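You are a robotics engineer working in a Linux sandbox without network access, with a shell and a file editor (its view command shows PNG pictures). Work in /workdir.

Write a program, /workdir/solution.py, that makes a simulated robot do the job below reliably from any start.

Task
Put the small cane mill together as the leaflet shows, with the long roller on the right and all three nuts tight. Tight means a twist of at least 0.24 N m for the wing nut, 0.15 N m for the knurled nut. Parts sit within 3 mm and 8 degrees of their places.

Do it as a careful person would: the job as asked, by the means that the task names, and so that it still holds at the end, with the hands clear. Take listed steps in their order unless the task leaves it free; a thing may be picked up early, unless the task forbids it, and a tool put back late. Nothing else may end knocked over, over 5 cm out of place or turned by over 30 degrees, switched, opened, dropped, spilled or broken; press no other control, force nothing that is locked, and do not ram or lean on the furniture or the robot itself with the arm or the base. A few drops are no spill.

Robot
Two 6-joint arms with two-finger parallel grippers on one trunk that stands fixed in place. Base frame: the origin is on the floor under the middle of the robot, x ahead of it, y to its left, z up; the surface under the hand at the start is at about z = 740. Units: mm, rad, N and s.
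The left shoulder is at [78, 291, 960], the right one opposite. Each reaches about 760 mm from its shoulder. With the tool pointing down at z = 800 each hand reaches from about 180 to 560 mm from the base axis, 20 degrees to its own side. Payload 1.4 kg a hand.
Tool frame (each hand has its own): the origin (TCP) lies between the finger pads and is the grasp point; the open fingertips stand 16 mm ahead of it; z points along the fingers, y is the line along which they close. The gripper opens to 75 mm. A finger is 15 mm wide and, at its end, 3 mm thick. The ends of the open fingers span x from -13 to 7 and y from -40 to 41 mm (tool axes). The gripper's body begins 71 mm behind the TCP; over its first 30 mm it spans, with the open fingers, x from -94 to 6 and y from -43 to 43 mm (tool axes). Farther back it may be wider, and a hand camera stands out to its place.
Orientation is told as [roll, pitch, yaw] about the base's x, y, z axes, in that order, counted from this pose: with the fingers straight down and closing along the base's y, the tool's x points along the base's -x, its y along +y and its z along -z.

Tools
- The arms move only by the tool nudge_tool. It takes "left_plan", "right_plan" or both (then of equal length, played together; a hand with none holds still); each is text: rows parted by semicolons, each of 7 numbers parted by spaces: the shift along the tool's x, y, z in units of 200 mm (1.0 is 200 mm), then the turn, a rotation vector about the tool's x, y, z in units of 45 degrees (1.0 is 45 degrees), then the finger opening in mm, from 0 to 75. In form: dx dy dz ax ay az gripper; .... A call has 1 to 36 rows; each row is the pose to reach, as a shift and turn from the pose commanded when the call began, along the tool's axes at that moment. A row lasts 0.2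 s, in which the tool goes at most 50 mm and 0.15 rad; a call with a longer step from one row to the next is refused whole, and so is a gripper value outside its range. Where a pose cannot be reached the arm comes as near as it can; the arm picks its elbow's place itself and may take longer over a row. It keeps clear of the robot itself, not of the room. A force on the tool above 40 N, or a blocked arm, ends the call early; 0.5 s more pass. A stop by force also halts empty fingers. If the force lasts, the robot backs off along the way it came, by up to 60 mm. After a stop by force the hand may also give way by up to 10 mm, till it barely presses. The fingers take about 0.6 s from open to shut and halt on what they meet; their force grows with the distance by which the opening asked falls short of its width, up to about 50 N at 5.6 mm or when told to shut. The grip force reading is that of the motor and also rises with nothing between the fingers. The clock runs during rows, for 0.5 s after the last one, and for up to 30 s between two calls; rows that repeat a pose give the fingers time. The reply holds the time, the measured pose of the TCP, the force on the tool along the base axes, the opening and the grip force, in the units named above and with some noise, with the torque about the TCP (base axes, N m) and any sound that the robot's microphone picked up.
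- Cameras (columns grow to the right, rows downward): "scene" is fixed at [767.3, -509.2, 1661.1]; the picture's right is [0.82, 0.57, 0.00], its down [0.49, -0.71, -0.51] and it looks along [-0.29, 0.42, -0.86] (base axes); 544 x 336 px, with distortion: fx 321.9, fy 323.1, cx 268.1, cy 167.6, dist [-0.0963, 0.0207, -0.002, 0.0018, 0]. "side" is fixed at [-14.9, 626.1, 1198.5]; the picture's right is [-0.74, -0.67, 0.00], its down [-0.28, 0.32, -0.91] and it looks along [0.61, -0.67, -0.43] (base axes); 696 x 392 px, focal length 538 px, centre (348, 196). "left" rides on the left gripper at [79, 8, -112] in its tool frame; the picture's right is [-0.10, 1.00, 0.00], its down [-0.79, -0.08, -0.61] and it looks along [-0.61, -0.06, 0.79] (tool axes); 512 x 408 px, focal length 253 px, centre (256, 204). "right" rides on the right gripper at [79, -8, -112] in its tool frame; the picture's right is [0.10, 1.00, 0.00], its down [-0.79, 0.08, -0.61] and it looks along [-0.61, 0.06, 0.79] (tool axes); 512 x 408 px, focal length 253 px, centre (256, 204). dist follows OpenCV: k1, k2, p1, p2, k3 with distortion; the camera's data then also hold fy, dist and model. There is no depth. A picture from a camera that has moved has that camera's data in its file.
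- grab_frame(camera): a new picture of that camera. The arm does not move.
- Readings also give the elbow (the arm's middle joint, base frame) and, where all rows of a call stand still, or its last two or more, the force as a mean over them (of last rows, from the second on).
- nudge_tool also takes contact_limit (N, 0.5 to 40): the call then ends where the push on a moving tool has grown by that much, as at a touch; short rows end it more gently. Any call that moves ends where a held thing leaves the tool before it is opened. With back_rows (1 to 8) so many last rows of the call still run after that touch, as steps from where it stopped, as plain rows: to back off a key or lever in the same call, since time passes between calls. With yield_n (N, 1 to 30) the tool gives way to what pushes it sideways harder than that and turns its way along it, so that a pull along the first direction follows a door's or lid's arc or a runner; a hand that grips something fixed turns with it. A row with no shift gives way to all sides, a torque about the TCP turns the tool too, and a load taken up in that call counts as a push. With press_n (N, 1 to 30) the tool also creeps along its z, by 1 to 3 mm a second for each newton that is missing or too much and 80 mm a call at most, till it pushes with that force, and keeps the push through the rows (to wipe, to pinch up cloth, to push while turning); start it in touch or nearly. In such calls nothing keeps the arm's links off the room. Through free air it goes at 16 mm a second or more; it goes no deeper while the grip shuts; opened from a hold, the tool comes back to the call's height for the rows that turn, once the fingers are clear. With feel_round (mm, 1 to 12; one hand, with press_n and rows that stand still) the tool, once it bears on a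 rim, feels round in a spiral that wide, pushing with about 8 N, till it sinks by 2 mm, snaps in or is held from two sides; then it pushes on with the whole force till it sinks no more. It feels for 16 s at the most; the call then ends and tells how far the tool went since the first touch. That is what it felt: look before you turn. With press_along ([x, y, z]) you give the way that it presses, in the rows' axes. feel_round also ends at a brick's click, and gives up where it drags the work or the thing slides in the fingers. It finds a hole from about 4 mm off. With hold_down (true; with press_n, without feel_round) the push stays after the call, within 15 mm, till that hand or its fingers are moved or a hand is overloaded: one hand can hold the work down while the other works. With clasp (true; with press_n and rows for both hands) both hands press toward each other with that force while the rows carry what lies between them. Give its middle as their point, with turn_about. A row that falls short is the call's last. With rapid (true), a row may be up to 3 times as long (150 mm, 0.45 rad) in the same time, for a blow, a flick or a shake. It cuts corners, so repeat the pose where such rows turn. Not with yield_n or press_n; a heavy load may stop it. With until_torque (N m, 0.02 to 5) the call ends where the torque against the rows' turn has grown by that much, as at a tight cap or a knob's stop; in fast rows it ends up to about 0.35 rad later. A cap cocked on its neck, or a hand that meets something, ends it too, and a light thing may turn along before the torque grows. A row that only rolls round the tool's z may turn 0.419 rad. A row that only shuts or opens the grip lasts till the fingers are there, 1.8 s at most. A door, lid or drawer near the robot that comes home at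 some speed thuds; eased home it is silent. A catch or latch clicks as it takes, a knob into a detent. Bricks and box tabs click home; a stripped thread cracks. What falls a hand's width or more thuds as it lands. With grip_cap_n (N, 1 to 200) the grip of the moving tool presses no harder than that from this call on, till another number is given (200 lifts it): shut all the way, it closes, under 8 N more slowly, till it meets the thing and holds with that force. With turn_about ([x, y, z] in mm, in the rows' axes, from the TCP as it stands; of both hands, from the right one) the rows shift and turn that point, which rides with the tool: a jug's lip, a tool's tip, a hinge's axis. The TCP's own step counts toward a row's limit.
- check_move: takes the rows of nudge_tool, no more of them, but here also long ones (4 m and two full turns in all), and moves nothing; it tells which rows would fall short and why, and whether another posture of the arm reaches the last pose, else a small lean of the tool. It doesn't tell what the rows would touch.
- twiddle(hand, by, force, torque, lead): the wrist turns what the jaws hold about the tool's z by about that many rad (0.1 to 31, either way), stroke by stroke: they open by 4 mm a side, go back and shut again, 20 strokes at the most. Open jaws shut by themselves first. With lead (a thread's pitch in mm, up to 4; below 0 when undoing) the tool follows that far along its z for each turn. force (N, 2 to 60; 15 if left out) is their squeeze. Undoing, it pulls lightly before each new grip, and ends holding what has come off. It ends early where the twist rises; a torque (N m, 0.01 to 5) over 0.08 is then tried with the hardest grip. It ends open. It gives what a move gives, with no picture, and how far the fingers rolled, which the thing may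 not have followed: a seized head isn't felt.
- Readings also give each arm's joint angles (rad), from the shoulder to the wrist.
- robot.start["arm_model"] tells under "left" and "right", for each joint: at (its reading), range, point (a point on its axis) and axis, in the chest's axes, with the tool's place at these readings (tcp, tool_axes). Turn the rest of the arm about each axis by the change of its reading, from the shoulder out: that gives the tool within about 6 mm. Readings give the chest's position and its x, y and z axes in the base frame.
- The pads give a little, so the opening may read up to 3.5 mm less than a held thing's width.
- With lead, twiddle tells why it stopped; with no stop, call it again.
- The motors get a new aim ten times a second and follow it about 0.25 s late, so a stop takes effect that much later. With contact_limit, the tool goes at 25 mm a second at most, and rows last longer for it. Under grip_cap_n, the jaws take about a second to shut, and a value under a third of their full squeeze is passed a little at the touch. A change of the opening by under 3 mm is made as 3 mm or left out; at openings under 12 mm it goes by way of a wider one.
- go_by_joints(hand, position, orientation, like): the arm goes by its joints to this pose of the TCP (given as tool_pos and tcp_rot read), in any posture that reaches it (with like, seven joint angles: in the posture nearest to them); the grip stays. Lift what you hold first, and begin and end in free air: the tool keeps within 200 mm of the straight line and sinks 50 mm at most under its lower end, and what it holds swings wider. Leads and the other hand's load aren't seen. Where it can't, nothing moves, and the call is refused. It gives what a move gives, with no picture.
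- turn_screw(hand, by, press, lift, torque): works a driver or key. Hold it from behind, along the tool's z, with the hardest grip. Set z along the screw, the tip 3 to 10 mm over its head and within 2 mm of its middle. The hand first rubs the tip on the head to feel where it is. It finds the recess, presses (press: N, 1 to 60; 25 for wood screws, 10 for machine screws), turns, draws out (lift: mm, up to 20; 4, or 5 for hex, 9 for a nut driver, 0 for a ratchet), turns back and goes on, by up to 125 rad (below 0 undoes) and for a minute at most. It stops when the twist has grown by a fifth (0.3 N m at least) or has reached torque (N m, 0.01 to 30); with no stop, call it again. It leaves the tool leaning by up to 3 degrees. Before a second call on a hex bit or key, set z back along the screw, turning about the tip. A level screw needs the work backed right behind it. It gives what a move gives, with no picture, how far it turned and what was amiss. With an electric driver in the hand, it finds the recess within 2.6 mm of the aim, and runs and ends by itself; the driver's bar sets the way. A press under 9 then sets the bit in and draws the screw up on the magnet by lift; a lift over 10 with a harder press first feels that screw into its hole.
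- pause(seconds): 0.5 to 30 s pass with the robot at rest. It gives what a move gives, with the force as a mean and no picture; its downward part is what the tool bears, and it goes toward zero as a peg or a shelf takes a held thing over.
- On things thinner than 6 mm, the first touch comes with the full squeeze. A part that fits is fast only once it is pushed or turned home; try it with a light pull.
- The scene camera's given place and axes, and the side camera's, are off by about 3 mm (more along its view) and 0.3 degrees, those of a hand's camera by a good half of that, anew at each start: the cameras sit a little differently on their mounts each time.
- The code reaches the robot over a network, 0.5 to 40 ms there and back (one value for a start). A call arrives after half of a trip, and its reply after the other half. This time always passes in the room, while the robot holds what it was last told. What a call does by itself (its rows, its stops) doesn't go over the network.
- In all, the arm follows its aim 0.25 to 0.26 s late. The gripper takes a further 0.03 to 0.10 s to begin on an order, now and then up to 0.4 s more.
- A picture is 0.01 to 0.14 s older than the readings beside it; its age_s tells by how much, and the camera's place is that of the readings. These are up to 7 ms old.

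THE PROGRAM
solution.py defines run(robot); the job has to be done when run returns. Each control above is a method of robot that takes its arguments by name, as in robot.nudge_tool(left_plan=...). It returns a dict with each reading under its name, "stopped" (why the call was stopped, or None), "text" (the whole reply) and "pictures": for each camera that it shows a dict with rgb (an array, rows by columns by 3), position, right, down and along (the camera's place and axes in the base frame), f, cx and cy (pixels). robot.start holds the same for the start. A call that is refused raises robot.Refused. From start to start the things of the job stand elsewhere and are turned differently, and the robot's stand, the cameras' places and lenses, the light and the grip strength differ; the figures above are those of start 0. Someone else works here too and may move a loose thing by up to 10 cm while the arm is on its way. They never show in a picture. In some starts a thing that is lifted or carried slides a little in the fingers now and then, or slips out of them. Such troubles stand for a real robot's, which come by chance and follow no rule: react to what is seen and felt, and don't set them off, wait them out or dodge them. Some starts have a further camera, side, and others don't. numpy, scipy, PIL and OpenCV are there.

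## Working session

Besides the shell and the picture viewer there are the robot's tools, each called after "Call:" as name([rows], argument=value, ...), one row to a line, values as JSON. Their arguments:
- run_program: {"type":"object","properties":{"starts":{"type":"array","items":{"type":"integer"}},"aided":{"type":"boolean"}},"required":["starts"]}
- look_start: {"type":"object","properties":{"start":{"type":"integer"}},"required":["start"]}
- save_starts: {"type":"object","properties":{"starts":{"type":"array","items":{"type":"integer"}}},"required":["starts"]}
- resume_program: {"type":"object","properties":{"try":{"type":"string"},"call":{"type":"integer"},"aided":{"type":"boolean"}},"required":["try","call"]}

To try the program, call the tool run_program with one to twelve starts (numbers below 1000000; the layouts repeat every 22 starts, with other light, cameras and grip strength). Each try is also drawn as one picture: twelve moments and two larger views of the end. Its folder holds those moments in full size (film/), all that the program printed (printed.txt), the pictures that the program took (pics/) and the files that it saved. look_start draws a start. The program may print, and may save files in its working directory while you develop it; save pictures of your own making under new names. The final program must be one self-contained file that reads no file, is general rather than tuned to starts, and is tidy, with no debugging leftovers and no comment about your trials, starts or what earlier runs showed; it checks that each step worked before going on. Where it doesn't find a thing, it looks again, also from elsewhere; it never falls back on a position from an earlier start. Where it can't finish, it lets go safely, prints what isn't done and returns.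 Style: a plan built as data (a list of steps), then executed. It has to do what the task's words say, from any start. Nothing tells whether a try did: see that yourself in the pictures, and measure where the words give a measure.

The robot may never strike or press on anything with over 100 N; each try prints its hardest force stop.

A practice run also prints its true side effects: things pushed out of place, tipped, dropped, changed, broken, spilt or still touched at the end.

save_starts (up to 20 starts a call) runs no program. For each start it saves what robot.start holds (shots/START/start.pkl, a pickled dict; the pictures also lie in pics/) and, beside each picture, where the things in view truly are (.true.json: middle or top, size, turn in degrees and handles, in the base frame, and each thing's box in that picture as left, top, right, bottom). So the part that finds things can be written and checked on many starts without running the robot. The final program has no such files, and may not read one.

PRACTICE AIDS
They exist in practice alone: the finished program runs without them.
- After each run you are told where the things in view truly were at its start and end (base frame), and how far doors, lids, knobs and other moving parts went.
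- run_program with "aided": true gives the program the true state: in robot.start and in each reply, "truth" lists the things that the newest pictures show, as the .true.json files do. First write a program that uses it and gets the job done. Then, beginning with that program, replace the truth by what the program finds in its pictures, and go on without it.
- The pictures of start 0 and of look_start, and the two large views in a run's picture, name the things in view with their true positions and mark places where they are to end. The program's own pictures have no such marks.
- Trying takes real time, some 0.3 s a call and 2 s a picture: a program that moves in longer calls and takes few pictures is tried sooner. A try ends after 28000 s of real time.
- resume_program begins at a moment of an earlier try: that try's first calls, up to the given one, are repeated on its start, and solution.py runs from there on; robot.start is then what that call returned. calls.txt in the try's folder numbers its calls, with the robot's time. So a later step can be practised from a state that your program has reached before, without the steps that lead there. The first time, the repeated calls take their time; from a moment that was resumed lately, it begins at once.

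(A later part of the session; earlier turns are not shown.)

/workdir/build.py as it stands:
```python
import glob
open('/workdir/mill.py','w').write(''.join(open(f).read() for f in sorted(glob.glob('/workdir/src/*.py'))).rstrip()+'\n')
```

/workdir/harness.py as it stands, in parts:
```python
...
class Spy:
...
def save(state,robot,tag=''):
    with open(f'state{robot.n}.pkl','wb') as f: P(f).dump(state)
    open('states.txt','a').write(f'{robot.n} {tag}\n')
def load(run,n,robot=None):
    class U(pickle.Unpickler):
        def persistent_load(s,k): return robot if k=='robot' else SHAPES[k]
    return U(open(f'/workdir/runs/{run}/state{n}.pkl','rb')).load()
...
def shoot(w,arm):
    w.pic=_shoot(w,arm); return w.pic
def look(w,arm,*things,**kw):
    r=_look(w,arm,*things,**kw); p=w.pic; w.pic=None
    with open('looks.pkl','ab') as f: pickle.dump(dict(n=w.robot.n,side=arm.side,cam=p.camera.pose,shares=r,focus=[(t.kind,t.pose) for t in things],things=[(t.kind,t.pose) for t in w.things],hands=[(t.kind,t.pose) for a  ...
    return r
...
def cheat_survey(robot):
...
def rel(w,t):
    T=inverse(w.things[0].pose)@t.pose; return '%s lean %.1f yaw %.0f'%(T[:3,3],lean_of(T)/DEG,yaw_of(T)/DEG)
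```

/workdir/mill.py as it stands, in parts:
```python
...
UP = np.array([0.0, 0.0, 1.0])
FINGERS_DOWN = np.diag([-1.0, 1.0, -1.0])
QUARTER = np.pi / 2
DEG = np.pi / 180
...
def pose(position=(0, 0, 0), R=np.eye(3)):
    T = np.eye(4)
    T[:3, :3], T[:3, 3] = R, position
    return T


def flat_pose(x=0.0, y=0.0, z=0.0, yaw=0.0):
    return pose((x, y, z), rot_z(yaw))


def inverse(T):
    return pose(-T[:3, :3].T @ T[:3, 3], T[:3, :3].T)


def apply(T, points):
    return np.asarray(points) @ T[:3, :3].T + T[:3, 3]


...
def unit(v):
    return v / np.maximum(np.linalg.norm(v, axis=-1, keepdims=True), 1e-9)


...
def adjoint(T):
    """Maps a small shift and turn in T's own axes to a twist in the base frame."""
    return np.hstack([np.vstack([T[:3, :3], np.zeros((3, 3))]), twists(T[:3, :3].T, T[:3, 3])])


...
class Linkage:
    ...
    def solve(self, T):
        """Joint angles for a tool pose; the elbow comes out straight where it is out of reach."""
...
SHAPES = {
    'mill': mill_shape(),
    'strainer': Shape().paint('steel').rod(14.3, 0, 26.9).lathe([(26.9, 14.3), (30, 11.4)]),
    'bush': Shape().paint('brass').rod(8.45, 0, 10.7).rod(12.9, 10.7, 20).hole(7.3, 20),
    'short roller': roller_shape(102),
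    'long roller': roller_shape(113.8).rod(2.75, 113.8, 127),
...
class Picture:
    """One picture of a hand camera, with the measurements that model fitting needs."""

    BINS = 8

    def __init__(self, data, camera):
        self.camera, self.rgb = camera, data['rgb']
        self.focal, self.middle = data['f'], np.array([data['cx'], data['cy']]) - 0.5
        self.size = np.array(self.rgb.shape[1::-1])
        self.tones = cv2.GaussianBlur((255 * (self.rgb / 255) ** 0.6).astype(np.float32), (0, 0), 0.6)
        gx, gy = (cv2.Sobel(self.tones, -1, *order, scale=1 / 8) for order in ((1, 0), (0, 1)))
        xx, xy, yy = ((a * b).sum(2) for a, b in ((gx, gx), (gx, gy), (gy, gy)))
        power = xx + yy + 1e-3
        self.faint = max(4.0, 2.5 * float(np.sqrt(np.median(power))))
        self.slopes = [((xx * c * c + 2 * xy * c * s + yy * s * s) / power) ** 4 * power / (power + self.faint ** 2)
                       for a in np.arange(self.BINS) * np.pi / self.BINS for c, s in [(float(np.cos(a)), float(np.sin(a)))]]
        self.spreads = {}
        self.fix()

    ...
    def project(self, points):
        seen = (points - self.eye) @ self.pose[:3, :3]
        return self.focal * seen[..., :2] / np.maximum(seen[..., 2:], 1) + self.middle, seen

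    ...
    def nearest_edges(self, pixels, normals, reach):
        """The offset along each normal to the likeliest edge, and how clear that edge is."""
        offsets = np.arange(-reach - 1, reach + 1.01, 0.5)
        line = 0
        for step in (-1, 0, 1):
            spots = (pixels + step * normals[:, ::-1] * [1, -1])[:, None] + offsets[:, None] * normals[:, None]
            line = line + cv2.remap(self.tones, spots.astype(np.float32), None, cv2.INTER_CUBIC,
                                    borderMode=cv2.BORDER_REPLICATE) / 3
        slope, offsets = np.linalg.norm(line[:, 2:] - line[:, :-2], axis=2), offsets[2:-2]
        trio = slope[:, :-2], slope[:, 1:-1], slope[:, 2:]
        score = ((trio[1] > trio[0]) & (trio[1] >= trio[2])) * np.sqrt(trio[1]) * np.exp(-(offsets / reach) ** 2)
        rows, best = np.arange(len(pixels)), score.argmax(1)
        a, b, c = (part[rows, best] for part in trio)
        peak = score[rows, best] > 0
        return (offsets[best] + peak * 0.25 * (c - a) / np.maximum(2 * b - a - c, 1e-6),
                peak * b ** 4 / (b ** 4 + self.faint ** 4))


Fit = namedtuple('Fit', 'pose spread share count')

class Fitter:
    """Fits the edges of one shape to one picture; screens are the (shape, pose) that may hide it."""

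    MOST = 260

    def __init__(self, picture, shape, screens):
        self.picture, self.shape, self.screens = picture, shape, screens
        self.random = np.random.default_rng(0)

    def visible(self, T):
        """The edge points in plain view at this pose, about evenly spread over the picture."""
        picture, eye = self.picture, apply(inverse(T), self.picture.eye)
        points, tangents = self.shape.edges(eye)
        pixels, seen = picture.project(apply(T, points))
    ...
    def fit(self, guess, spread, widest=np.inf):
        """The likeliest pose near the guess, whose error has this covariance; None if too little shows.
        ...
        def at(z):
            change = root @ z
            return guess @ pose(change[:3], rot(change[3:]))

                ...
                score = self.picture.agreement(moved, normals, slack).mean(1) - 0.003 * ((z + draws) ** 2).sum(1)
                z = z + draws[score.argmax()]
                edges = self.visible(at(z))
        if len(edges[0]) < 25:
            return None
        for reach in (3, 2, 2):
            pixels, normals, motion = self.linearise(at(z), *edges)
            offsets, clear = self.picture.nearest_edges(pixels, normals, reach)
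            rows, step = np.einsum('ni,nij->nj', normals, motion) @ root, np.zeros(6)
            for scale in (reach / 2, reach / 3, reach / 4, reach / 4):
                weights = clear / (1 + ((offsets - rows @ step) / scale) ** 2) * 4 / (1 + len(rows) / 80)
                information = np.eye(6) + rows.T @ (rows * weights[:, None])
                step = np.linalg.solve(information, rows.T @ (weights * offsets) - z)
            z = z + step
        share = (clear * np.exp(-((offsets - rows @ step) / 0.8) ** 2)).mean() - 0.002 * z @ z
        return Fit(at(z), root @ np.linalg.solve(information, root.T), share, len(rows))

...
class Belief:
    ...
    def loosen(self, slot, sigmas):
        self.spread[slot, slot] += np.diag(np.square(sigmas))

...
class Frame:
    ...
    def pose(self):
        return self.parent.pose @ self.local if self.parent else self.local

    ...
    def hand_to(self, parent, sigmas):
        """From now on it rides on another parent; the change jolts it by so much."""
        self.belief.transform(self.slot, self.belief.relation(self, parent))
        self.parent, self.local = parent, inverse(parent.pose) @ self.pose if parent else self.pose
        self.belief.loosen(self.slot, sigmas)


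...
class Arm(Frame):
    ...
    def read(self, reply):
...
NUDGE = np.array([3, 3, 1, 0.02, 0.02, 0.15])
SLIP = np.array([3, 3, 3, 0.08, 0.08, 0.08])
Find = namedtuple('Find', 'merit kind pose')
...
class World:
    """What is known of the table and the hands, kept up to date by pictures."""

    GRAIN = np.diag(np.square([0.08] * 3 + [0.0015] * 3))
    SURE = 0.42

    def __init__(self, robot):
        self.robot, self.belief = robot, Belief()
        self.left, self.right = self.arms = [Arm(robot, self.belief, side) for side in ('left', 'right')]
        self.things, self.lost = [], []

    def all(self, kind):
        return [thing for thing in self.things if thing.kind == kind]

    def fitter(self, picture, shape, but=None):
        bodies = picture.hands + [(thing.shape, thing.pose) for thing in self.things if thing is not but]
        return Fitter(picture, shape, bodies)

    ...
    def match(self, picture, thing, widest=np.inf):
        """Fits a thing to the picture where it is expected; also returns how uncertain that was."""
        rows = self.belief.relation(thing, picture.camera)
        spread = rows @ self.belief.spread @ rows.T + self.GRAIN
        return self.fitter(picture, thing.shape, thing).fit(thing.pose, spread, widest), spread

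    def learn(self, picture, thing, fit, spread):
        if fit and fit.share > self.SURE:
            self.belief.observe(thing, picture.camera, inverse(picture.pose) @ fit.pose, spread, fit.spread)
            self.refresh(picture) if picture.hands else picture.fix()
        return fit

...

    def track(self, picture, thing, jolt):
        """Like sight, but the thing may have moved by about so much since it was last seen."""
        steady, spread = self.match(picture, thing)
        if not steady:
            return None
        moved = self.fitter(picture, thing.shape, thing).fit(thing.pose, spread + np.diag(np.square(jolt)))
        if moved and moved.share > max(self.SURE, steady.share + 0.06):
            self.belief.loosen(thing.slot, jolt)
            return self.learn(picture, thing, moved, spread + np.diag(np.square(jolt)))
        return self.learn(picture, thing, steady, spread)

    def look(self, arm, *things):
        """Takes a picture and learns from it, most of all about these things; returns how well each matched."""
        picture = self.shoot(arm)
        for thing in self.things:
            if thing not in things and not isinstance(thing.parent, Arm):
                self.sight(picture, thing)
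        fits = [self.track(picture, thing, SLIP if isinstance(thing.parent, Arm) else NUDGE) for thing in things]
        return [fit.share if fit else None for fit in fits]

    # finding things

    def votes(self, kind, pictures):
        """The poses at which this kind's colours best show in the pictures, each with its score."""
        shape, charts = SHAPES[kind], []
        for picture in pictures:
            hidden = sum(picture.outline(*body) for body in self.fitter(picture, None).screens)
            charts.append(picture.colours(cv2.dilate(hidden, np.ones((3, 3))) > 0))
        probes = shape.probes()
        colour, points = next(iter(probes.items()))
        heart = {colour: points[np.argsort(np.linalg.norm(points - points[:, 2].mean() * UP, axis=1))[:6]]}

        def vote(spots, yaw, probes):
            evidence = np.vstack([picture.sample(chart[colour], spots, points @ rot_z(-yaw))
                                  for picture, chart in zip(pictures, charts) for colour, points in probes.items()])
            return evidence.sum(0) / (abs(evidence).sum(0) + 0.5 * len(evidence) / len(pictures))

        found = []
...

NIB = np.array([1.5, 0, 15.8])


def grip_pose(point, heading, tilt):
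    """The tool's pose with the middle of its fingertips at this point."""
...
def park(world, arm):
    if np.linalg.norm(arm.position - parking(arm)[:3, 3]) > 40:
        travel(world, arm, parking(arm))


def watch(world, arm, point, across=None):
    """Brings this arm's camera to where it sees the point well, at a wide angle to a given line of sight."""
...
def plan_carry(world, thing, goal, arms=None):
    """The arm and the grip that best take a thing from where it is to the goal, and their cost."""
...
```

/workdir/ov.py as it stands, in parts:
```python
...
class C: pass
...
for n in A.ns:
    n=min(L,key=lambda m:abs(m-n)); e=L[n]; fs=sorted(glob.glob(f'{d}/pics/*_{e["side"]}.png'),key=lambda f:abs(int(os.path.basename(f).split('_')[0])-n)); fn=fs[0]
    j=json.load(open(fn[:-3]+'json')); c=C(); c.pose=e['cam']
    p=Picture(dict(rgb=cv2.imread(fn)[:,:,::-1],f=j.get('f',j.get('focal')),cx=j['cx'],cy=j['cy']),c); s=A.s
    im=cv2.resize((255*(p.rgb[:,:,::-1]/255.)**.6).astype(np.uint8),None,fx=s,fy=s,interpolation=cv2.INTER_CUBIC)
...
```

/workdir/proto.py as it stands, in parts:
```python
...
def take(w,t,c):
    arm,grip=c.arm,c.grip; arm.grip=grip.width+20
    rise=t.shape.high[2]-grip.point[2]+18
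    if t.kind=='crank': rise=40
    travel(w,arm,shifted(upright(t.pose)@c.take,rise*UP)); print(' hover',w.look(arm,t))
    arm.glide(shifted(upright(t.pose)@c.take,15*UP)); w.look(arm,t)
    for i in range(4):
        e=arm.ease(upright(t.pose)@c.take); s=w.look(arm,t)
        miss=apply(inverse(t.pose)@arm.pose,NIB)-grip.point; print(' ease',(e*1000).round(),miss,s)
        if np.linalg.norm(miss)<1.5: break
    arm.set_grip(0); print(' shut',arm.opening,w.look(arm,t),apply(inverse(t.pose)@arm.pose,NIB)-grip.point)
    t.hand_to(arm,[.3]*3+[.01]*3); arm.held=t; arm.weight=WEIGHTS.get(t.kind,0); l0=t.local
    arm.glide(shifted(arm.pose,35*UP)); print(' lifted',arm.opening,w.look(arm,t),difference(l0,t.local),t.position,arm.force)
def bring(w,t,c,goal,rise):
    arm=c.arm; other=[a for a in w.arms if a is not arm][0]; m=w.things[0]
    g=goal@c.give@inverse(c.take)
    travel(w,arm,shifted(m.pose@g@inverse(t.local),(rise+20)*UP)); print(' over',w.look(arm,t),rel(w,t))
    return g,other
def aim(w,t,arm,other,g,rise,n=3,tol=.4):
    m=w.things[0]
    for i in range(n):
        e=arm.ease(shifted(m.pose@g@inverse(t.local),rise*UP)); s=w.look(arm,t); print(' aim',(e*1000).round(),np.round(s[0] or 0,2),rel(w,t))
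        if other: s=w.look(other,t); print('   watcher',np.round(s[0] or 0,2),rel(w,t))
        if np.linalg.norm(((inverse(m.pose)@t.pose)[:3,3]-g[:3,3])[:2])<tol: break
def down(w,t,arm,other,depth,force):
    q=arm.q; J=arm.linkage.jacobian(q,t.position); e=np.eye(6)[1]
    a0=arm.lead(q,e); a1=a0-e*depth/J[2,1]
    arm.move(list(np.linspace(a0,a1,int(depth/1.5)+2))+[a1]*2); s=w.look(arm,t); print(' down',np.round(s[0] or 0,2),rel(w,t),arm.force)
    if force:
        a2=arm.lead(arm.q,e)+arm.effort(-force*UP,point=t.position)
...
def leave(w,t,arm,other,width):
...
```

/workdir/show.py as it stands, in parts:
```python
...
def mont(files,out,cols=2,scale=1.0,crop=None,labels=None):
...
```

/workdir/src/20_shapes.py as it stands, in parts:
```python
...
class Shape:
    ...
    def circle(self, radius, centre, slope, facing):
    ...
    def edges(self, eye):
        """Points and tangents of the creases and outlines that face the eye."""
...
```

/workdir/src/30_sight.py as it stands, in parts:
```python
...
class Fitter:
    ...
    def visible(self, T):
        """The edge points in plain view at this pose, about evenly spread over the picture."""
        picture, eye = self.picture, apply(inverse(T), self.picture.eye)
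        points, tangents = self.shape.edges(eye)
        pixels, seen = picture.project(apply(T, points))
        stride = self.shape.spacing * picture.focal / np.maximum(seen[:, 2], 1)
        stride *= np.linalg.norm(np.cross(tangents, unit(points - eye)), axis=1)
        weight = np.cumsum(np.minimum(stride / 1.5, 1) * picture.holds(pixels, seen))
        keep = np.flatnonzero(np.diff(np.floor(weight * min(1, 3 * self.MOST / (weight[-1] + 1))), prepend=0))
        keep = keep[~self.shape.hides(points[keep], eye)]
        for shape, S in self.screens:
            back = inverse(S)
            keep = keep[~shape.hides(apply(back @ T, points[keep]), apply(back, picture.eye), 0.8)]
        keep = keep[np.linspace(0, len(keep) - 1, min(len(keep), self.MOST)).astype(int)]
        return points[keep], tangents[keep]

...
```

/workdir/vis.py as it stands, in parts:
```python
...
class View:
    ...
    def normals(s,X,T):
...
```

View /workdir/v/a.png

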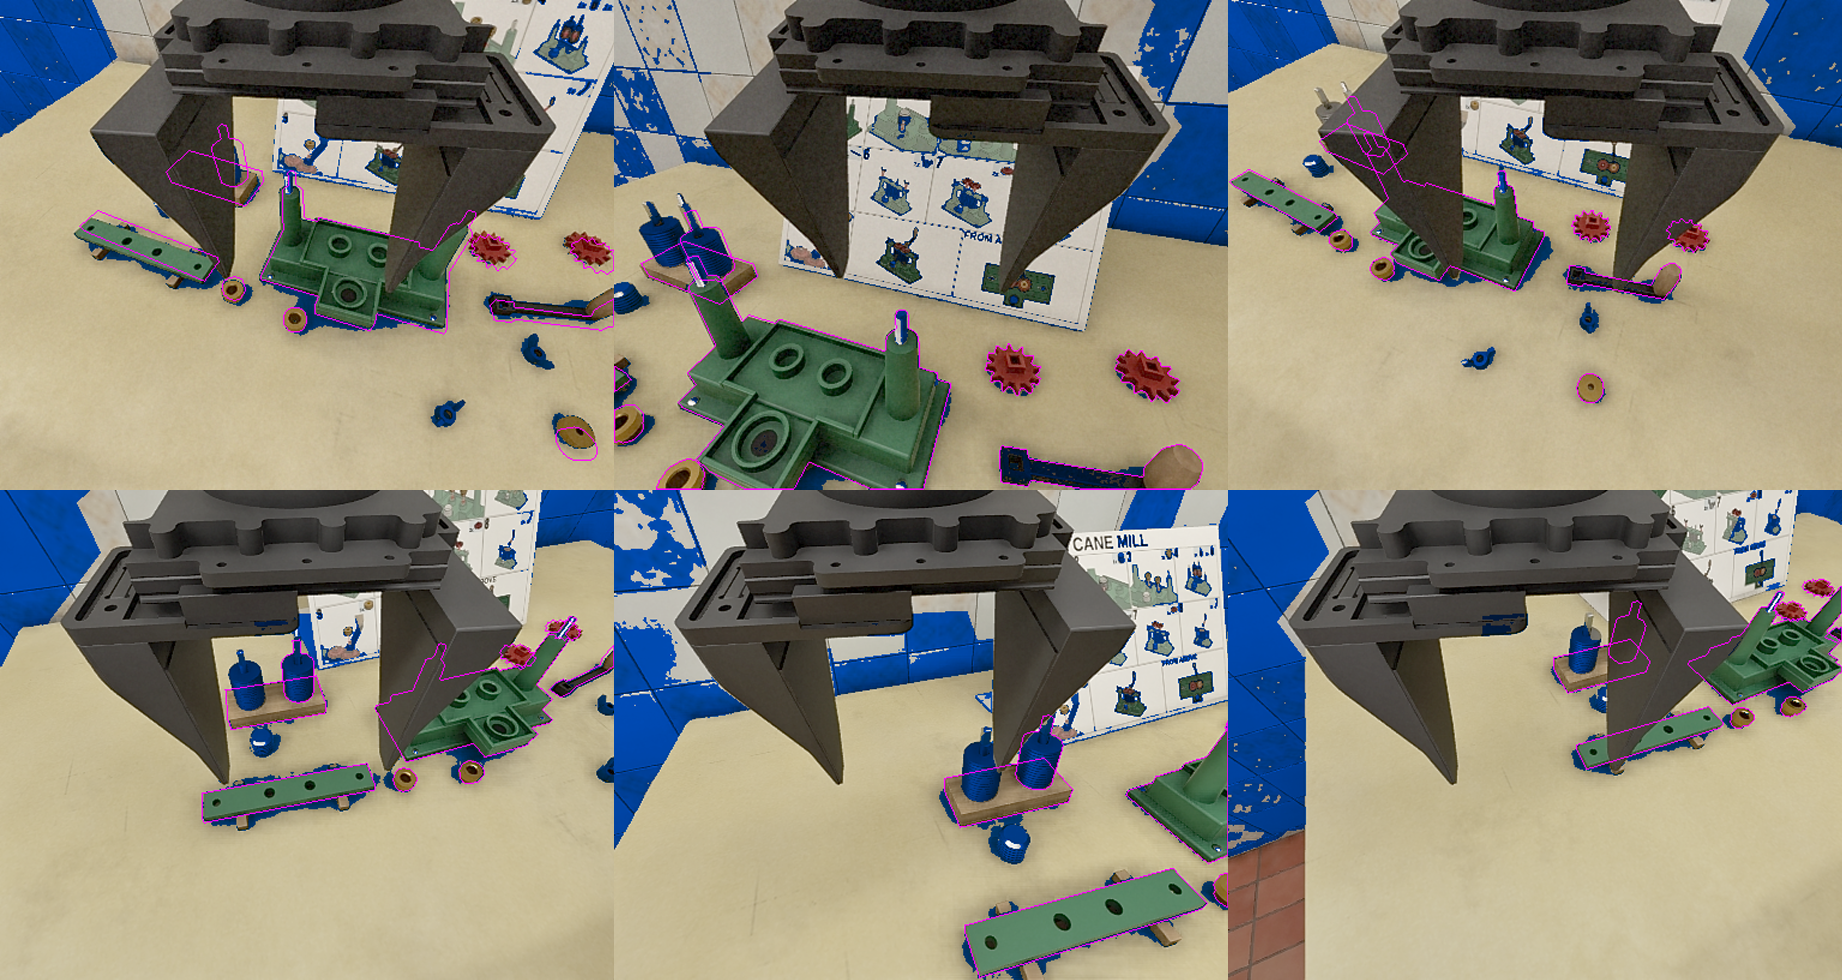

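```bash
cd /workdir; python3 - <<'E'
f='src/30_sight.py'; s=open(f).read(); s=s.replace("(weight[-1] + 1)","weight.max(initial=1)"); open(f,'w').write(s)
E
cat > sub.py <<'E'
def sub(f,a,b,n=1):
    import glob
    f=glob.glob(f'/workdir/src/{f}*')[0] if f[0].isdigit() else f
    s=open(f).read(); assert a in s,(f,a); open(f,'w').write(s.replace(a,b,n))
def span(f,a,b,new):
    import glob
    f=glob.glob(f'/workdir/src/{f}*')[0] if f[0].isdigit() else f
    s=open(f).read(); i=s.index(a); j=s.index(b,i+1) if b else len(s); open(f,'w').write(s[:i]+new+s[j:])
E
python3 build.py; python3 ov.py 11 28 30 32 33 41 42 48 49 -s 3.2 -b 50 -c 4
```

```text
(no output)
```

View /workdir/v/a.png

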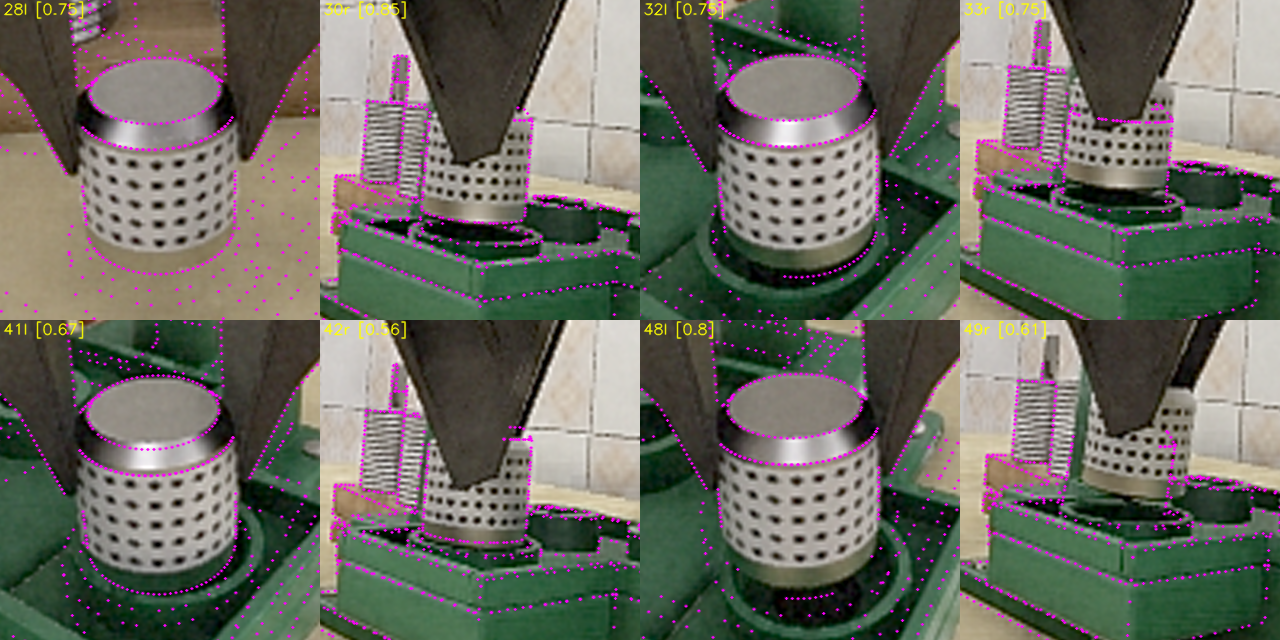

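```bash
cd /workdir; ls runs/011_start0/pics/*.png | xargs -n1 basename | tr '\n' ' '; du -sh runs; df -h . | tail -1
python3 - <<'E'
from sub import *
sub('harness.py',"dict(n=w.robot.n,","dict(png=cv2.imencode('.jpg',p.rgb[:,:,::-1],[1,97,cv2.IMWRITE_JPEG_SAMPLING_FACTOR,cv2.IMWRITE_JPEG_SAMPLING_FACTOR_444])[1],lens=dict(f=p.focal,cx=p.middle[0]+.5,cy=p.middle[1]+.5),n=w.robot.n,")
span('ov.py',"fs=sorted(","s=A.s","c=C(); c.pose=e['cam']\n    p=Picture(dict(rgb=cv2.imdecode(e['png'],1)[:,:,::-1],**e['lens']),c); ")
E
```

```text
000_left.png 000_right.png 000_scene.png 000_side.png 005_right.png 006_right.png 010_left.png 011_left.png 015_left.png 017_left.png 020_left.png 022_left.png 025_left.png 027_left.png 030_left.png 032_left.png 035_left.png 038_right.png 040_left.png 041_right.png 044_left.png 045_right.png 047_left.png 048_right.png 051_left.png 052_right.png 054_left.png 057_left.png 059_left.png 060_right.png 062_left.png 065_left.png 066_right.png 409M	runs
/dev/vda        252G  2.0G   80G   3% /
```

Call:
run_program(starts=[0], aided=true)

```text
start 0: the program ran to its end; ended at 90 s after 54 calls; force stops 0; side effects: none; picture: runs/012_start0/film.png
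truly, at the start (base frame, mm): brass bush middle [416.0, 31.0, 750.0], turned -126.0 degrees; short roller middle [654.0, 249.0, 799.0], turned -104.0 degrees; mill gear middle [620.0, -220.0, 749.0], turned -90.0 degrees; brass bush middle [558.0, 138.0, 750.0], turned -115.0 degrees; long roller middle [637.0, 179.0, 811.0], turned -104.0 degrees; mill gear middle [619.0, -304.0, 749.0], turned -97.0 degrees; bridge plate middle [439.0, 191.0, 757.0], turned -51.0 degrees; mill crank middle [553.0, -306.0, 770.0], turned -95.0 degrees; drain strainer middle [549.0, 247.0, 755.0], turned -99.0 degrees; wing nut middle [401.0, -101.0, 750.0], turned -23.0 degrees; wing nut middle [412.0, -284.0, 750.0], turned 30.0 degrees; knurled nut middle [344.0, -231.0, 747.0], turned -108.0 degrees; bridge rest middle [439.0, 191.0, 746.0], turned -51.0 degrees; drilled block middle [646.0, 214.0, 751.0], turned -104.0 degrees
truly, at the end (base frame, mm): brass bush middle [416.0, 31.0, 750.0], turned -126.0 degrees; short roller middle [654.0, 249.0, 799.0], turned -104.0 degrees; mill gear middle [620.0, -220.0, 749.0], turned -90.0 degrees; brass bush middle [558.0, 138.0, 750.0], turned -115.0 degrees; long roller middle [637.0, 179.0, 811.0], turned -104.0 degrees; mill gear middle [619.0, -304.0, 749.0], turned -97.0 degrees; bridge plate middle [439.0, 191.0, 757.0], turned -51.0 degrees; mill crank middle [553.0, -306.0, 770.0], turned -95.0 degrees; drain strainer middle [480.0, -52.0, 799.0], turned -136.0 degrees; wing nut middle [401.0, -101.0, 750.0], turned -23.0 degrees; wing nut middle [412.0, -284.0, 750.0], turned 30.0 degrees; knurled nut middle [344.0, -231.0, 747.0], turned -108.0 degrees; bridge rest middle [439.0, 191.0, 746.0], turned -51.0 degrees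; drilled block middle [646.0, 214.0, 751.0], turned -104.0 degrees; cane mill leaflet middle [823.0, -170.0, 873.0], turned -77.0 degrees
[533.13 -50.62 740.1 ]
 hover [np.float64(0.8053747392924313)]
 ease [ -2.  -1. -10.   0.  -2.   0.] [ 3.33 -4.95 -3.85] [np.float64(0.6875866193635557)]
 ease [-3.  1.  3. -8. -3. -1.] [ 0.98 -0.04  0.6 ] [np.float64(0.7881655996473185)]
 shut 27.4 [np.float64(0.8290747696086822)] [-0.27  0.    0.66]
 lifted 27.4 [np.float64(0.7044002502739725)] [-0.12  0.34 -0.14  0.    0.01 -0.01] [544.52 247.09 769.72] [ 1.7  0.2 -1.6]
 over [np.float64(0.7061280916264402)] [-65.68   2.99  61.49] lean 0.5 yaw -129
 aim [-0.  0.  3.  1.  2.  4.] 0.71 [-58.86  -1.84  52.3 ] lean 3.2 yaw -129
 aim [-1. -0. -1.  2. -2. -3.] 0.68 [-58.23  -0.01  51.08] lean 0.2 yaw -134
True
[np.float64(0.6343537365285495)] [-62.45   0.82  45.39] lean 6.4 yaw -134
 aim [ 1.  3.  2. -3.  3.  0.] 0.64 [-58.8    2.95  48.55] lean 6.9 yaw -139
   watcher 0.63 [-58.56   2.42  47.79] lean 6.6 yaw -138
 aim [ 1. -3. -3.  5.  0. -0.] 0.58 [-58.32   0.8   49.08] lean 0.2 yaw -135
   watcher 0.72 [-59.04  -2.58  49.03] lean 3.0 yaw -137
 aim [-1.  4. -5.  3.  1.  0.] 0.57 [-62.05   4.13  48.3 ] lean 11.7 yaw -135
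   watcher 0.55 [-62.01   4.08  48.29] lean 11.8 yaw -135
 aim [ 0. -2.  1. -0.  3.  2.] 0.57 [-60.17   3.45  50.03] lean 7.2 yaw -135
   watcher 0.56 [-59.11   2.03  49.18] lean 7.3 yaw -132
 down 0.65 [-63.05   5.19  34.5 ] lean 6.5 yaw -132 [-3.8  3.6  3.5]
 press 0.63 [-62.54   4.43  34.79] lean 6.8 yaw -132 [-4.3  3.  11.4]
 slack 0.64 [-62.83   4.83  34.3 ] lean 6.5 yaw -131 true [470.0, -47.0, 806.0] foot 788.0 yaw -148.0 tilt 10
 open 0.4 [-62.98   4.81  34.27] lean 6.5 yaw -131
 left 0.48 [-57.82   0.7   35.46] lean 5.4 yaw -131 true [480.0, -52.0, 799.0] foot 774.0 yaw -136.0 tilt 63
90.3 54
```

```bash
cd /workdir; python3 ov.py 12 28 30 32 33 41 42 48 49 -s 3.6 -b 50 -c 4
```

```text
(no output)
```

View /workdir/v/a.png

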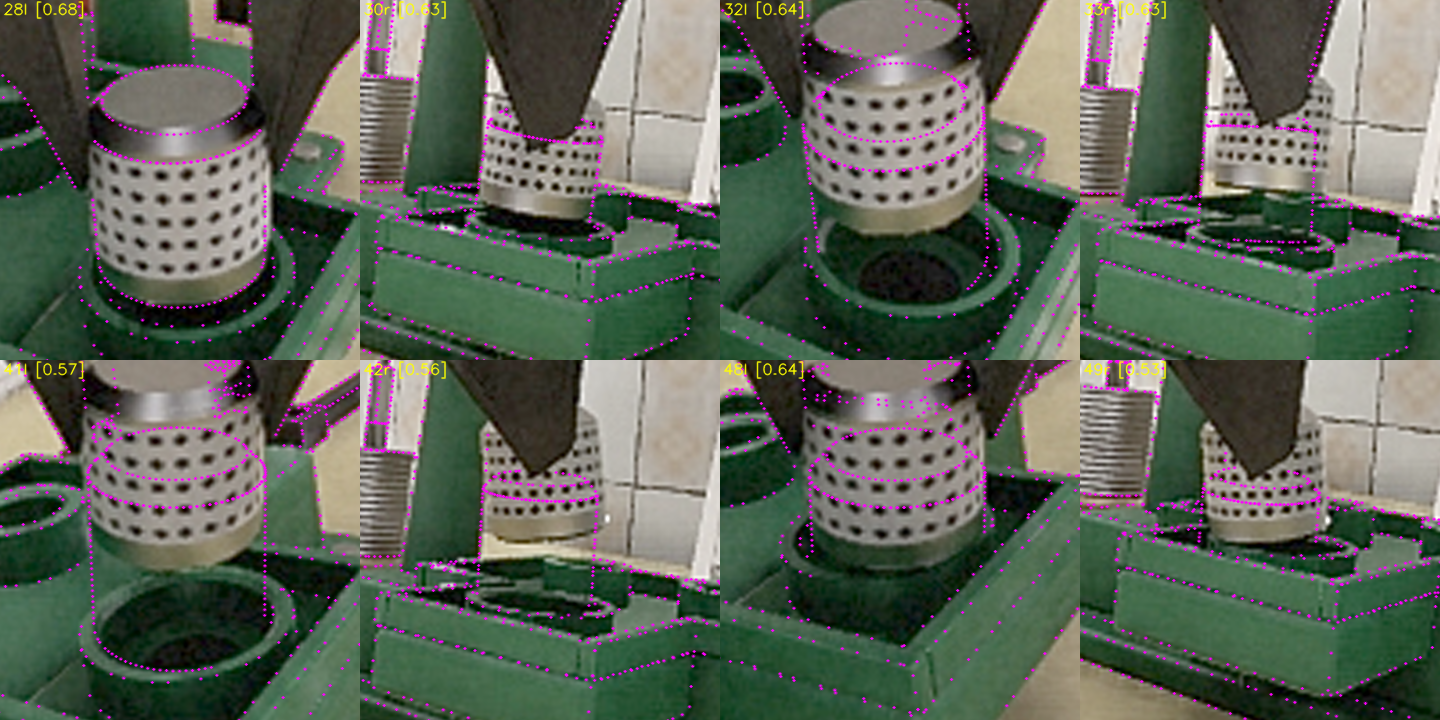

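```bash
cd /workdir; cat >> dev.py <<'E'
def looks(run):
    import glob
    d=glob.glob(f'/workdir/runs/{int(run):03d}_*')[0]; L={}
    with open(d+'/looks.pkl','rb') as f:
        while True:
            try: e=pickle.load(f); L[e['n']]=e
            except EOFError: return L
class Cam: pass
def pic_of(e):
    c=Cam(); c.pose=e['cam']; return Picture(dict(rgb=cv2.imdecode(e['png'],1)[:,:,::-1],**e['lens']),c)
def screens(e,T): return [(SHAPES[a],b) for a,b in e['things']+e['hands'] if abs(b-T).max()>1e-6]
E
python3 - <<'E'
from sub import *
sub('30',"        self.spreads = {}\n","        self.tensor = cv2.GaussianBlur(np.dstack([xx, 2 * xy, yy]), (0, 0), Picture.SIG)\n        self.spreads = {}\n")
sub('30',"    BINS = 8\n","    BINS = 8\n    SIG, POW = 1.3, 3\n")
span('30',"        return (offsets[best] + peak","Fit = named",'''        found = offsets[best] + peak * 0.25 * (c - a) / np.maximum(2 * b - a - c, 1e-6)
        tensor = cv2.remap(self.tensor, np.float32(pixels + found[:, None] * normals)[None], None, cv2.INTER_LINEAR)[0]
        straight = (tensor * normals[:, [0, 0, 1]] * normals[:, [0, 1, 1]]).sum(1) / (tensor[:, 0] + tensor[:, 2] + 1e-3)
        return found, peak * np.minimum(straight / 0.9, 1) ** Picture.POW * b ** 4 / (b ** 4 + self.faint ** 4)


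''')
E
python3 build.py; cat > t1.py <<'E'
from dev import *
L=looks(12); l0=None
def tool(e): return e['hands'][2][1]
hold=inverse(tool(L[28]))@L[28]['focus'][0][1]
for SIG,POW in ((1.3,0),(1.,4),(1.3,3),(1.3,6),(1.8,3),(1.8,6)):
  Picture.SIG,Picture.POW=SIG,POW; out=[]
  for n in (22,28,30,32,33,41,42):
    e=L[n]; p=pic_of(e); F=e['focus'][0][1]; T=tool(e)@hold; f=Fitter(p,SHAPES['strainer'],screens(e,F))
    tight=np.diag(np.square([.8]*3+[.01]*3)); a=f.fit(T,tight); best=0
    for k in range(12):
        g=T@pose(np.random.default_rng(k).normal(size=3)*5); b=f.fit(g,np.diag(np.square([2]*3+[.05]*3)))
        if b and np.linalg.norm(p.project(b.pose[:3,3])[0]-p.project(a.pose[:3,3])[0])>4: best=max(best,b.share)
    m=Fitter(p,SHAPES['mill'],screens(e,e['things'][0][1])).fit(e['things'][0][1],tight*.1)
    out.append('%d %.2f/%.2f m%.2f'%(n,a.share,best,m.share if m else 0))
  print(SIG,POW,' | '.join(out))
E
python3 t1.py
```

```text
1.3 0 22 0.62/0.51 m0.56 | 28 0.68/0.58 m0.70 | 30 0.47/0.79 m0.62 | 32 0.68/0.59 m0.68 | 33 0.64/0.73 m0.63 | 41 0.69/0.57 m0.66 | 42 0.64/0.66 m0.62
1.0 4 22 0.50/0.33 m0.48 | 28 0.54/0.39 m0.61 | 30 0.32/0.35 m0.51 | 32 0.52/0.25 m0.60 | 33 0.25/0.34 m0.52 | 41 0.44/0.33 m0.58 | 42 0.40/0.38 m0.53
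1.3 3 22 0.50/0.34 m0.48 | 28 0.52/0.39 m0.61 | 30 0.33/0.35 m0.52 | 32 0.50/0.27 m0.61 | 33 0.27/0.36 m0.52 | 41 0.44/0.32 m0.58 | 42 0.40/0.38 m0.52
1.3 6 22 0.46/0.27 m0.45 | 28 0.45/0.34 m0.57 | 30 0.31/0.30 m0.48 | 32 0.42/0.21 m0.58 | 33 0.19/0.30 m0.48 | 41 0.36/0.25 m0.55 | 42 0.33/0.32 m0.49
1.8 3 22 0.49/0.30 m0.48 | 28 0.47/0.35 m0.59 | 30 0.32/0.32 m0.50 | 32 0.45/0.26 m0.59 | 33 0.25/0.33 m0.51 | 41 0.39/0.29 m0.56 | 42 0.36/0.34 m0.52
1.8 6 22 0.48/0.25 m0.44 | 28 0.38/0.27 m0.55 | 30 0.29/0.28 m0.45 | 32 0.35/0.18 m0.56 | 33 0.17/0.28 m0.46 | 41 0.30/0.19 m0.52 | 42 0.28/0.29 m0.47
```

```bash
cd /workdir; sed -i 's/SIG, POW = 1.3, 3/SIG, POW = 1.0, 3/' src/30_sight.py; python3 build.py; cat >> dev.py <<'E'
def draw(p,items,scr,s=4,centre=None,b=40,col=(255,0,255)):
    im=cv2.resize((255*(p.rgb[:,:,::-1]/255.)**.6).astype(np.uint8),None,fx=s,fy=s,interpolation=cv2.INTER_CUBIC)
    for k,T in items:
        f=Fitter(p,SHAPES[k],[x for x in scr if abs(x[1]-T).max()>1e-6]); f.MOST=700 if k=='mill' else 260
        for x in (p.project(apply(T,f.visible(T)[0]))[0]+.5)*s-.5: cv2.circle(im,(int(x[0]*16),int(x[1]*16)),16,col,-1,cv2.LINE_AA,4)
    if centre is not None:
        u=np.clip(p.project(centre)[0],b,p.size-b); im=im[int((u[1]-b)*s):int((u[1]+b)*s),int((u[0]-b)*s):int((u[0]+b)*s)]
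    return np.ascontiguousarray(im[::-1,::-1])
E
cat > t2.py <<'E'
from dev import *
L=looks(12)
def tool(e): return e['hands'][2][1]
hold=inverse(tool(L[28]))@L[28]['focus'][0][1]; ims=[]
for n in (30,33,42):
    e=L[n]; p=pic_of(e); F=e['focus'][0][1]; T=tool(e)@hold
    ims.append(draw(p,[('strainer',T),e['things'][0]]+e['hands'][:2],screens(e,F),6,T[:3,3]+15*UP,42))
mont(ims,'v/a.png',3)
E
python3 t2.py
```

```text
(no output)
```

View /workdir/v/a.png

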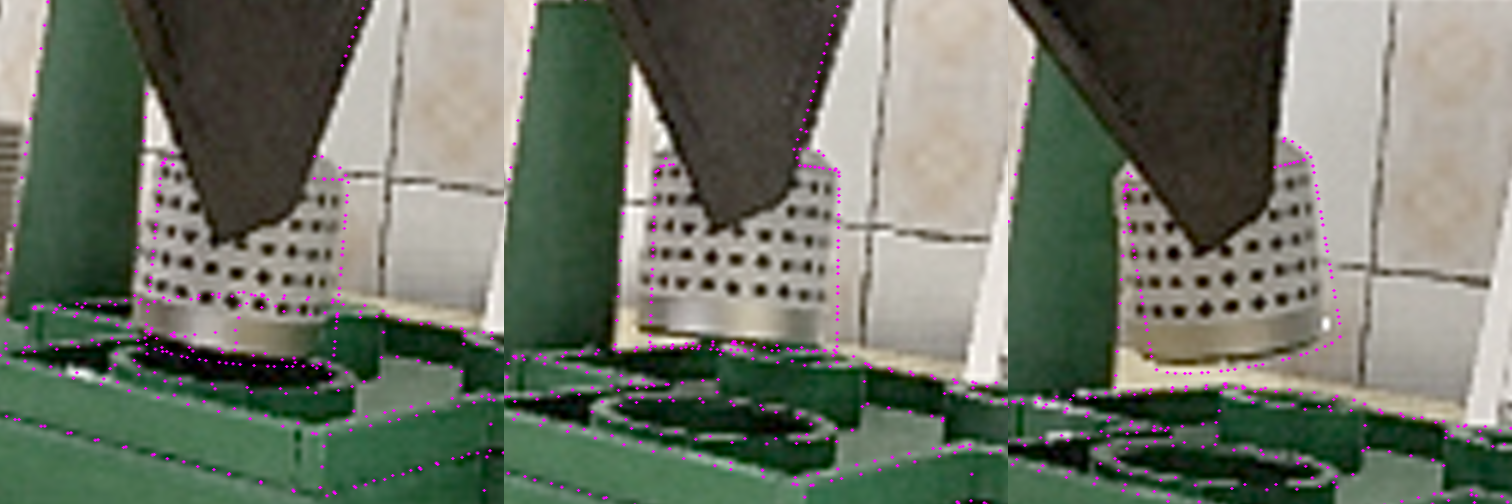

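```bash
cd /workdir; python3 - <<'E'
from sub import *
sub('30',"    SIG, POW = 1.0, 3\n","")
sub('30',"Picture.SIG","1.0"); sub('30',"Picture.POW","3")
span('30',"            rows, step = np.einsum('ni,nij->nj'","@@@" and None,'''            rows = np.einsum('ni,nij->nj', normals, motion)
            swell = ((edges[0] - self.shape.centre) * rows[:, :3]).sum(1) * self.SIZE_ERROR / self.shape.radius
            rows, step = np.c_[rows @ root, swell], np.zeros(7)
            for scale in (reach / 2, reach / 3, reach / 4, reach / 4):
                weights = clear / (1 + ((offsets - rows @ step) / scale) ** 2) * 4 / (1 + len(rows) / 80)
                information = np.eye(7) + rows.T @ (rows * weights[:, None])
                step = np.linalg.solve(information, rows.T @ (weights * offsets) - np.r_[z, 0])
            z = z + step[:6]
        share = (clear * np.exp(-((offsets - rows @ step) / 0.8) ** 2)).mean() - 0.002 * z @ z
        return Fit(at(z), root @ np.linalg.inv(information)[:6, :6] @ root.T, share, len(rows))


''')
sub('30',"    MOST = 260\n","    MOST = 260\n    SIZE_ERROR = 0.4\n")
sub('40',"        self.spread[slot, slot] += np.diag(np.square(sigmas))","        \"\"\"Adds errors of these sizes or, given a matrix, along its columns.\"\"\"\n        root = np.diag(sigmas) if np.ndim(sigmas) == 1 else sigmas\n        self.spread[slot, slot] += root @ root.T")
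sub('60',"    SURE = 0.42\n","    LIKELY, SURE = 0.22, 0.34\n")
sub('60',"        if fit and fit.share > self.SURE:\n            self.belief.observe","        if fit and fit.share > self.LIKELY:\n            self.belief.observe")
span('60',"    def track(self","    # finding things",'''    def track(self, picture, thing, jolt):
        """Like sight, but the thing may have been moved along the jolt's columns since it was last seen."""
        steady, spread = self.match(picture, thing)
        moved = steady and self.fitter(picture, thing.shape, thing).fit(thing.pose, spread + jolt @ jolt.T)
        if moved and moved.share > max(self.SURE, steady.share + 0.07):
            self.belief.loosen(thing.slot, jolt)
            return self.learn(picture, thing, moved, spread + jolt @ jolt.T), True
        if thing.parent is not picture.camera.parent:
            self.learn(picture, thing, steady, spread)
        return steady, False

    def doubt_depth(self, thing):
        """A held thing's own camera cannot well tell how far off it is."""
        sight = unit(apply(inverse(thing.pose), thing.parent.camera.position) - thing.shape.centre)
        self.belief.loosen(thing.slot, np.r_[1.5 * sight, 0, 0, 0][:, None])

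    def look(self, arm, *things):
        """Takes a picture and learns from it, last about these things; returns how well each matched."""
        picture, shares = self.shoot(arm), []
        for thing in self.things:
            if thing not in things and not isinstance(thing.parent, Arm):
                self.sight(picture, thing)
        for thing in things:
            if thing.parent is arm:
                fit, slipped = self.track(picture, thing, adjoint(inverse(thing.local) @ pose(NIB)) * SLIP)
                if slipped:
                    print('SLIP', fit.share)
                    self.doubt_depth(thing)
            elif isinstance(thing.parent, Arm):
                self.belief.loosen(thing.slot, [0.1] * 3 + [0.002] * 3)
                fit = self.sight(picture, thing)
            else:
                fit, _ = self.track(picture, thing, np.diag(NUDGE))
            shares.append(round(float(fit.share), 2) if fit else None)
        return shares

''')
sub('60',"SLIP = np.array([3, 3, 3, 0.08, 0.08, 0.08])","SLIP = np.array([2.5, 0.2, 2.5, 0.01, 0.08, 0.02])")
sub('70',"NIB = np.array([1.5, 0, 15.8])\n\n\n","")
sub('00',"QUARTER =","NIB = np.array([1.5, 0, 15.8])\nQUARTER =")
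sub('proto.py',"arm.held=t; ","arm.held=t; w.doubt_depth(t); ")
sub('proto.py',"t.hand_to(arm,[.3]*3+[.01]*3)","t.hand_to(arm,[.1]*3+[.004]*3)")
E
python3 build.py; cat > solution.py <<'E'
import sys; sys.path.insert(0,'/workdir')
from proto import *
def run(robot):
    r=Spy(robot); w=cheat_survey(r); m=w.things[0]; print(m.position); save(w,r,'survey')
    for kind,p,rise in (('strainer',(-59.1,0,39.6),8.6),('bush',(0,-24,40.5),10.8),('bush',(0,24,40.5),10.8)):
        t=[t for t in w.all(kind) if t.parent is None][0]; goal=flat_pose(*p); print(kind)
        _,c=plan_carry(w,t,m.pose@goal); take(w,t,c); g,o=bring(w,t,c,goal,rise)
        aim(w,t,c.arm,None,g,rise+5,1,0)
        watch(w,o,apply(m.pose@goal,[0,0,rise]),unit(t.position-c.arm.camera.position)); print('   watcher',w.look(o,t),rel(w,t))
        aim(w,t,c.arm,o,g,rise+3,4); save((w,t,c,g,o),r,'aimed')
        down(w,t,c.arm,o,rise+5,8); leave(w,t,c.arm,o,c.grip.width); park(w,o); save(w,r,kind+' in'); print(r.clock,r.n)
E
```

```text
(no output)
```

Call:
run_program(starts=[0], aided=true)

```text
start 0: the program crashed; ended at 93 s after 53 calls; force stops 0; side effects: none; picture: runs/013_start0/film.png
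truly, at the start (base frame, mm): brass bush middle [416.0, 31.0, 750.0], turned -126.0 degrees; short roller middle [654.0, 249.0, 799.0], turned -104.0 degrees; mill gear middle [620.0, -220.0, 749.0], turned -90.0 degrees; brass bush middle [558.0, 138.0, 750.0], turned -115.0 degrees; long roller middle [637.0, 179.0, 811.0], turned -104.0 degrees; mill gear middle [619.0, -304.0, 749.0], turned -97.0 degrees; bridge plate middle [439.0, 191.0, 757.0], turned -51.0 degrees; mill crank middle [553.0, -306.0, 770.0], turned -95.0 degrees; drain strainer middle [549.0, 247.0, 755.0], turned -99.0 degrees; wing nut middle [401.0, -101.0, 750.0], turned -23.0 degrees; wing nut middle [412.0, -284.0, 750.0], turned 30.0 degrees; knurled nut middle [344.0, -231.0, 747.0], turned -108.0 degrees; bridge rest middle [439.0, 191.0, 746.0], turned -51.0 degrees; drilled block middle [646.0, 214.0, 751.0], turned -104.0 degrees
truly, at the end (base frame, mm): brass bush middle [416.0, 31.0, 750.0], turned -126.0 degrees; short roller middle [654.0, 249.0, 799.0], turned -104.0 degrees; mill gear middle [620.0, -220.0, 749.0], turned -90.0 degrees; brass bush middle [558.0, 138.0, 750.0], turned -115.0 degrees; long roller middle [637.0, 179.0, 811.0], turned -104.0 degrees; mill gear middle [619.0, -304.0, 749.0], turned -97.0 degrees; bridge plate middle [439.0, 191.0, 757.0], turned -51.0 degrees; mill crank middle [553.0, -306.0, 770.0], turned -95.0 degrees; drain strainer middle [475.0, -50.0, 795.0], turned -139.0 degrees; wing nut middle [401.0, -101.0, 750.0], turned -23.0 degrees; wing nut middle [412.0, -284.0, 750.0], turned 30.0 degrees; knurled nut middle [344.0, -231.0, 747.0], turned -108.0 degrees; bridge rest middle [439.0, 191.0, 746.0], turned -51.0 degrees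; drilled block middle [646.0, 214.0, 751.0], turned -104.0 degrees; cane mill leaflet middle [823.0, -170.0, 873.0], turned -77.0 degrees
[533.02 -50.09 740.11]
strainer
 hover [0.62]
 ease [-3. -2. -1. -6. -1.  1.] [ 3.35 -2.48 -2.6 ] [0.63]
 ease [-1.  3. -7.  8. -1.  0.] [ 0.92 -0.11  0.05] [0.66]
 shut 27.7 [0.55] [0.64 0.04 0.12]
 lifted 27.7 [0.65] [ 0.01  0.01 -0.    0.    0.   -0.  ] [545.39 249.93 768.21] [ 1.7 -1.  -0.4]
 over [0.52] [-66.42   1.91  62.68] lean 1.0 yaw -135
 aim [ -0.  -1.   7. -10.   2.   2.] 0.55 [-60.75  -1.26  54.19] lean 0.2 yaw -135
   watcher [0.45] [-61.48  -0.41  54.99] lean 0.2 yaw -135
SLIP 0.5943235200703839
 aim [ 0. -3.  3. -5.  0. -1.] 0.59 [-62.42   3.42  50.79] lean 1.4 yaw -135
   watcher 0.36 [-60.59   1.39  49.69] lean 1.4 yaw -134
 aim [-0. -5. -2.  5.  2.  0.] 0.57 [-59.77  -0.55  48.67] lean 0.1 yaw -135
   watcher 0.5 [-59.76  -0.6   48.66] lean 0.1 yaw -132
SLIP 0.573078978668148
 aim [ 0.  1. -6.  3. -3.  1.] 0.57 [-61.28   3.84  51.01] lean 1.1 yaw -137
   watcher 0.4 [-59.68   1.85  50.06] lean 0.9 yaw -135
 aim [ 1.  0. -3. -2.  4.  0.] 0.41 [-60.44   0.8   50.13] lean 0.2 yaw -135
   watcher 0.41 [-60.31   0.71  50.43] lean 0.3 yaw -134
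 down 0.54 [-60.34   0.64  41.65] lean 0.5 yaw -134 [-3.3  2.2  2.4]
 press 0.53 [-60.35   0.5   39.79] lean 0.3 yaw -134 [-7.6  4.5 10.1]
 slack 0.56 [-60.16   0.32  39.5 ] lean 0.7 yaw -134 true [475.0, -50.0, 795.0] foot 780.0 yaw -139.0 tilt 1
 open 0.55 [-60.25   0.51  39.64] lean 0.8 yaw -135
 left 0.82 [-60.03   0.22  39.41] lean 0.7 yaw -135 true [475.0, -50.0, 795.0] foot 780.0 yaw -139.0 tilt 0
92.8 53
bush
Traceback (most recent call last):
  File "solution.py", line 7, in run
    _,c=plan_carry(w,t,m.pose@goal); take(w,t,c); g,o=bring(w,t,c,goal,rise)
                                     ~~~~^^^^^^^
  File "/workdir/proto.py", line 7, in take
    travel(w,arm,shifted(upright(t.pose)@c.take,rise*UP)); print(' hover',w.look(arm,t))
    ~~~~~~^^^^^^^^^^^^^^^^^^^^^^^^^^^^^^^^^^^^^^^^^^^^^^^
  File "/workdir/mill.py", line 1184, in travel
    raise Trouble(f'no free way for the {arm.side} arm')
mill.Trouble: no free way for the right arm
```

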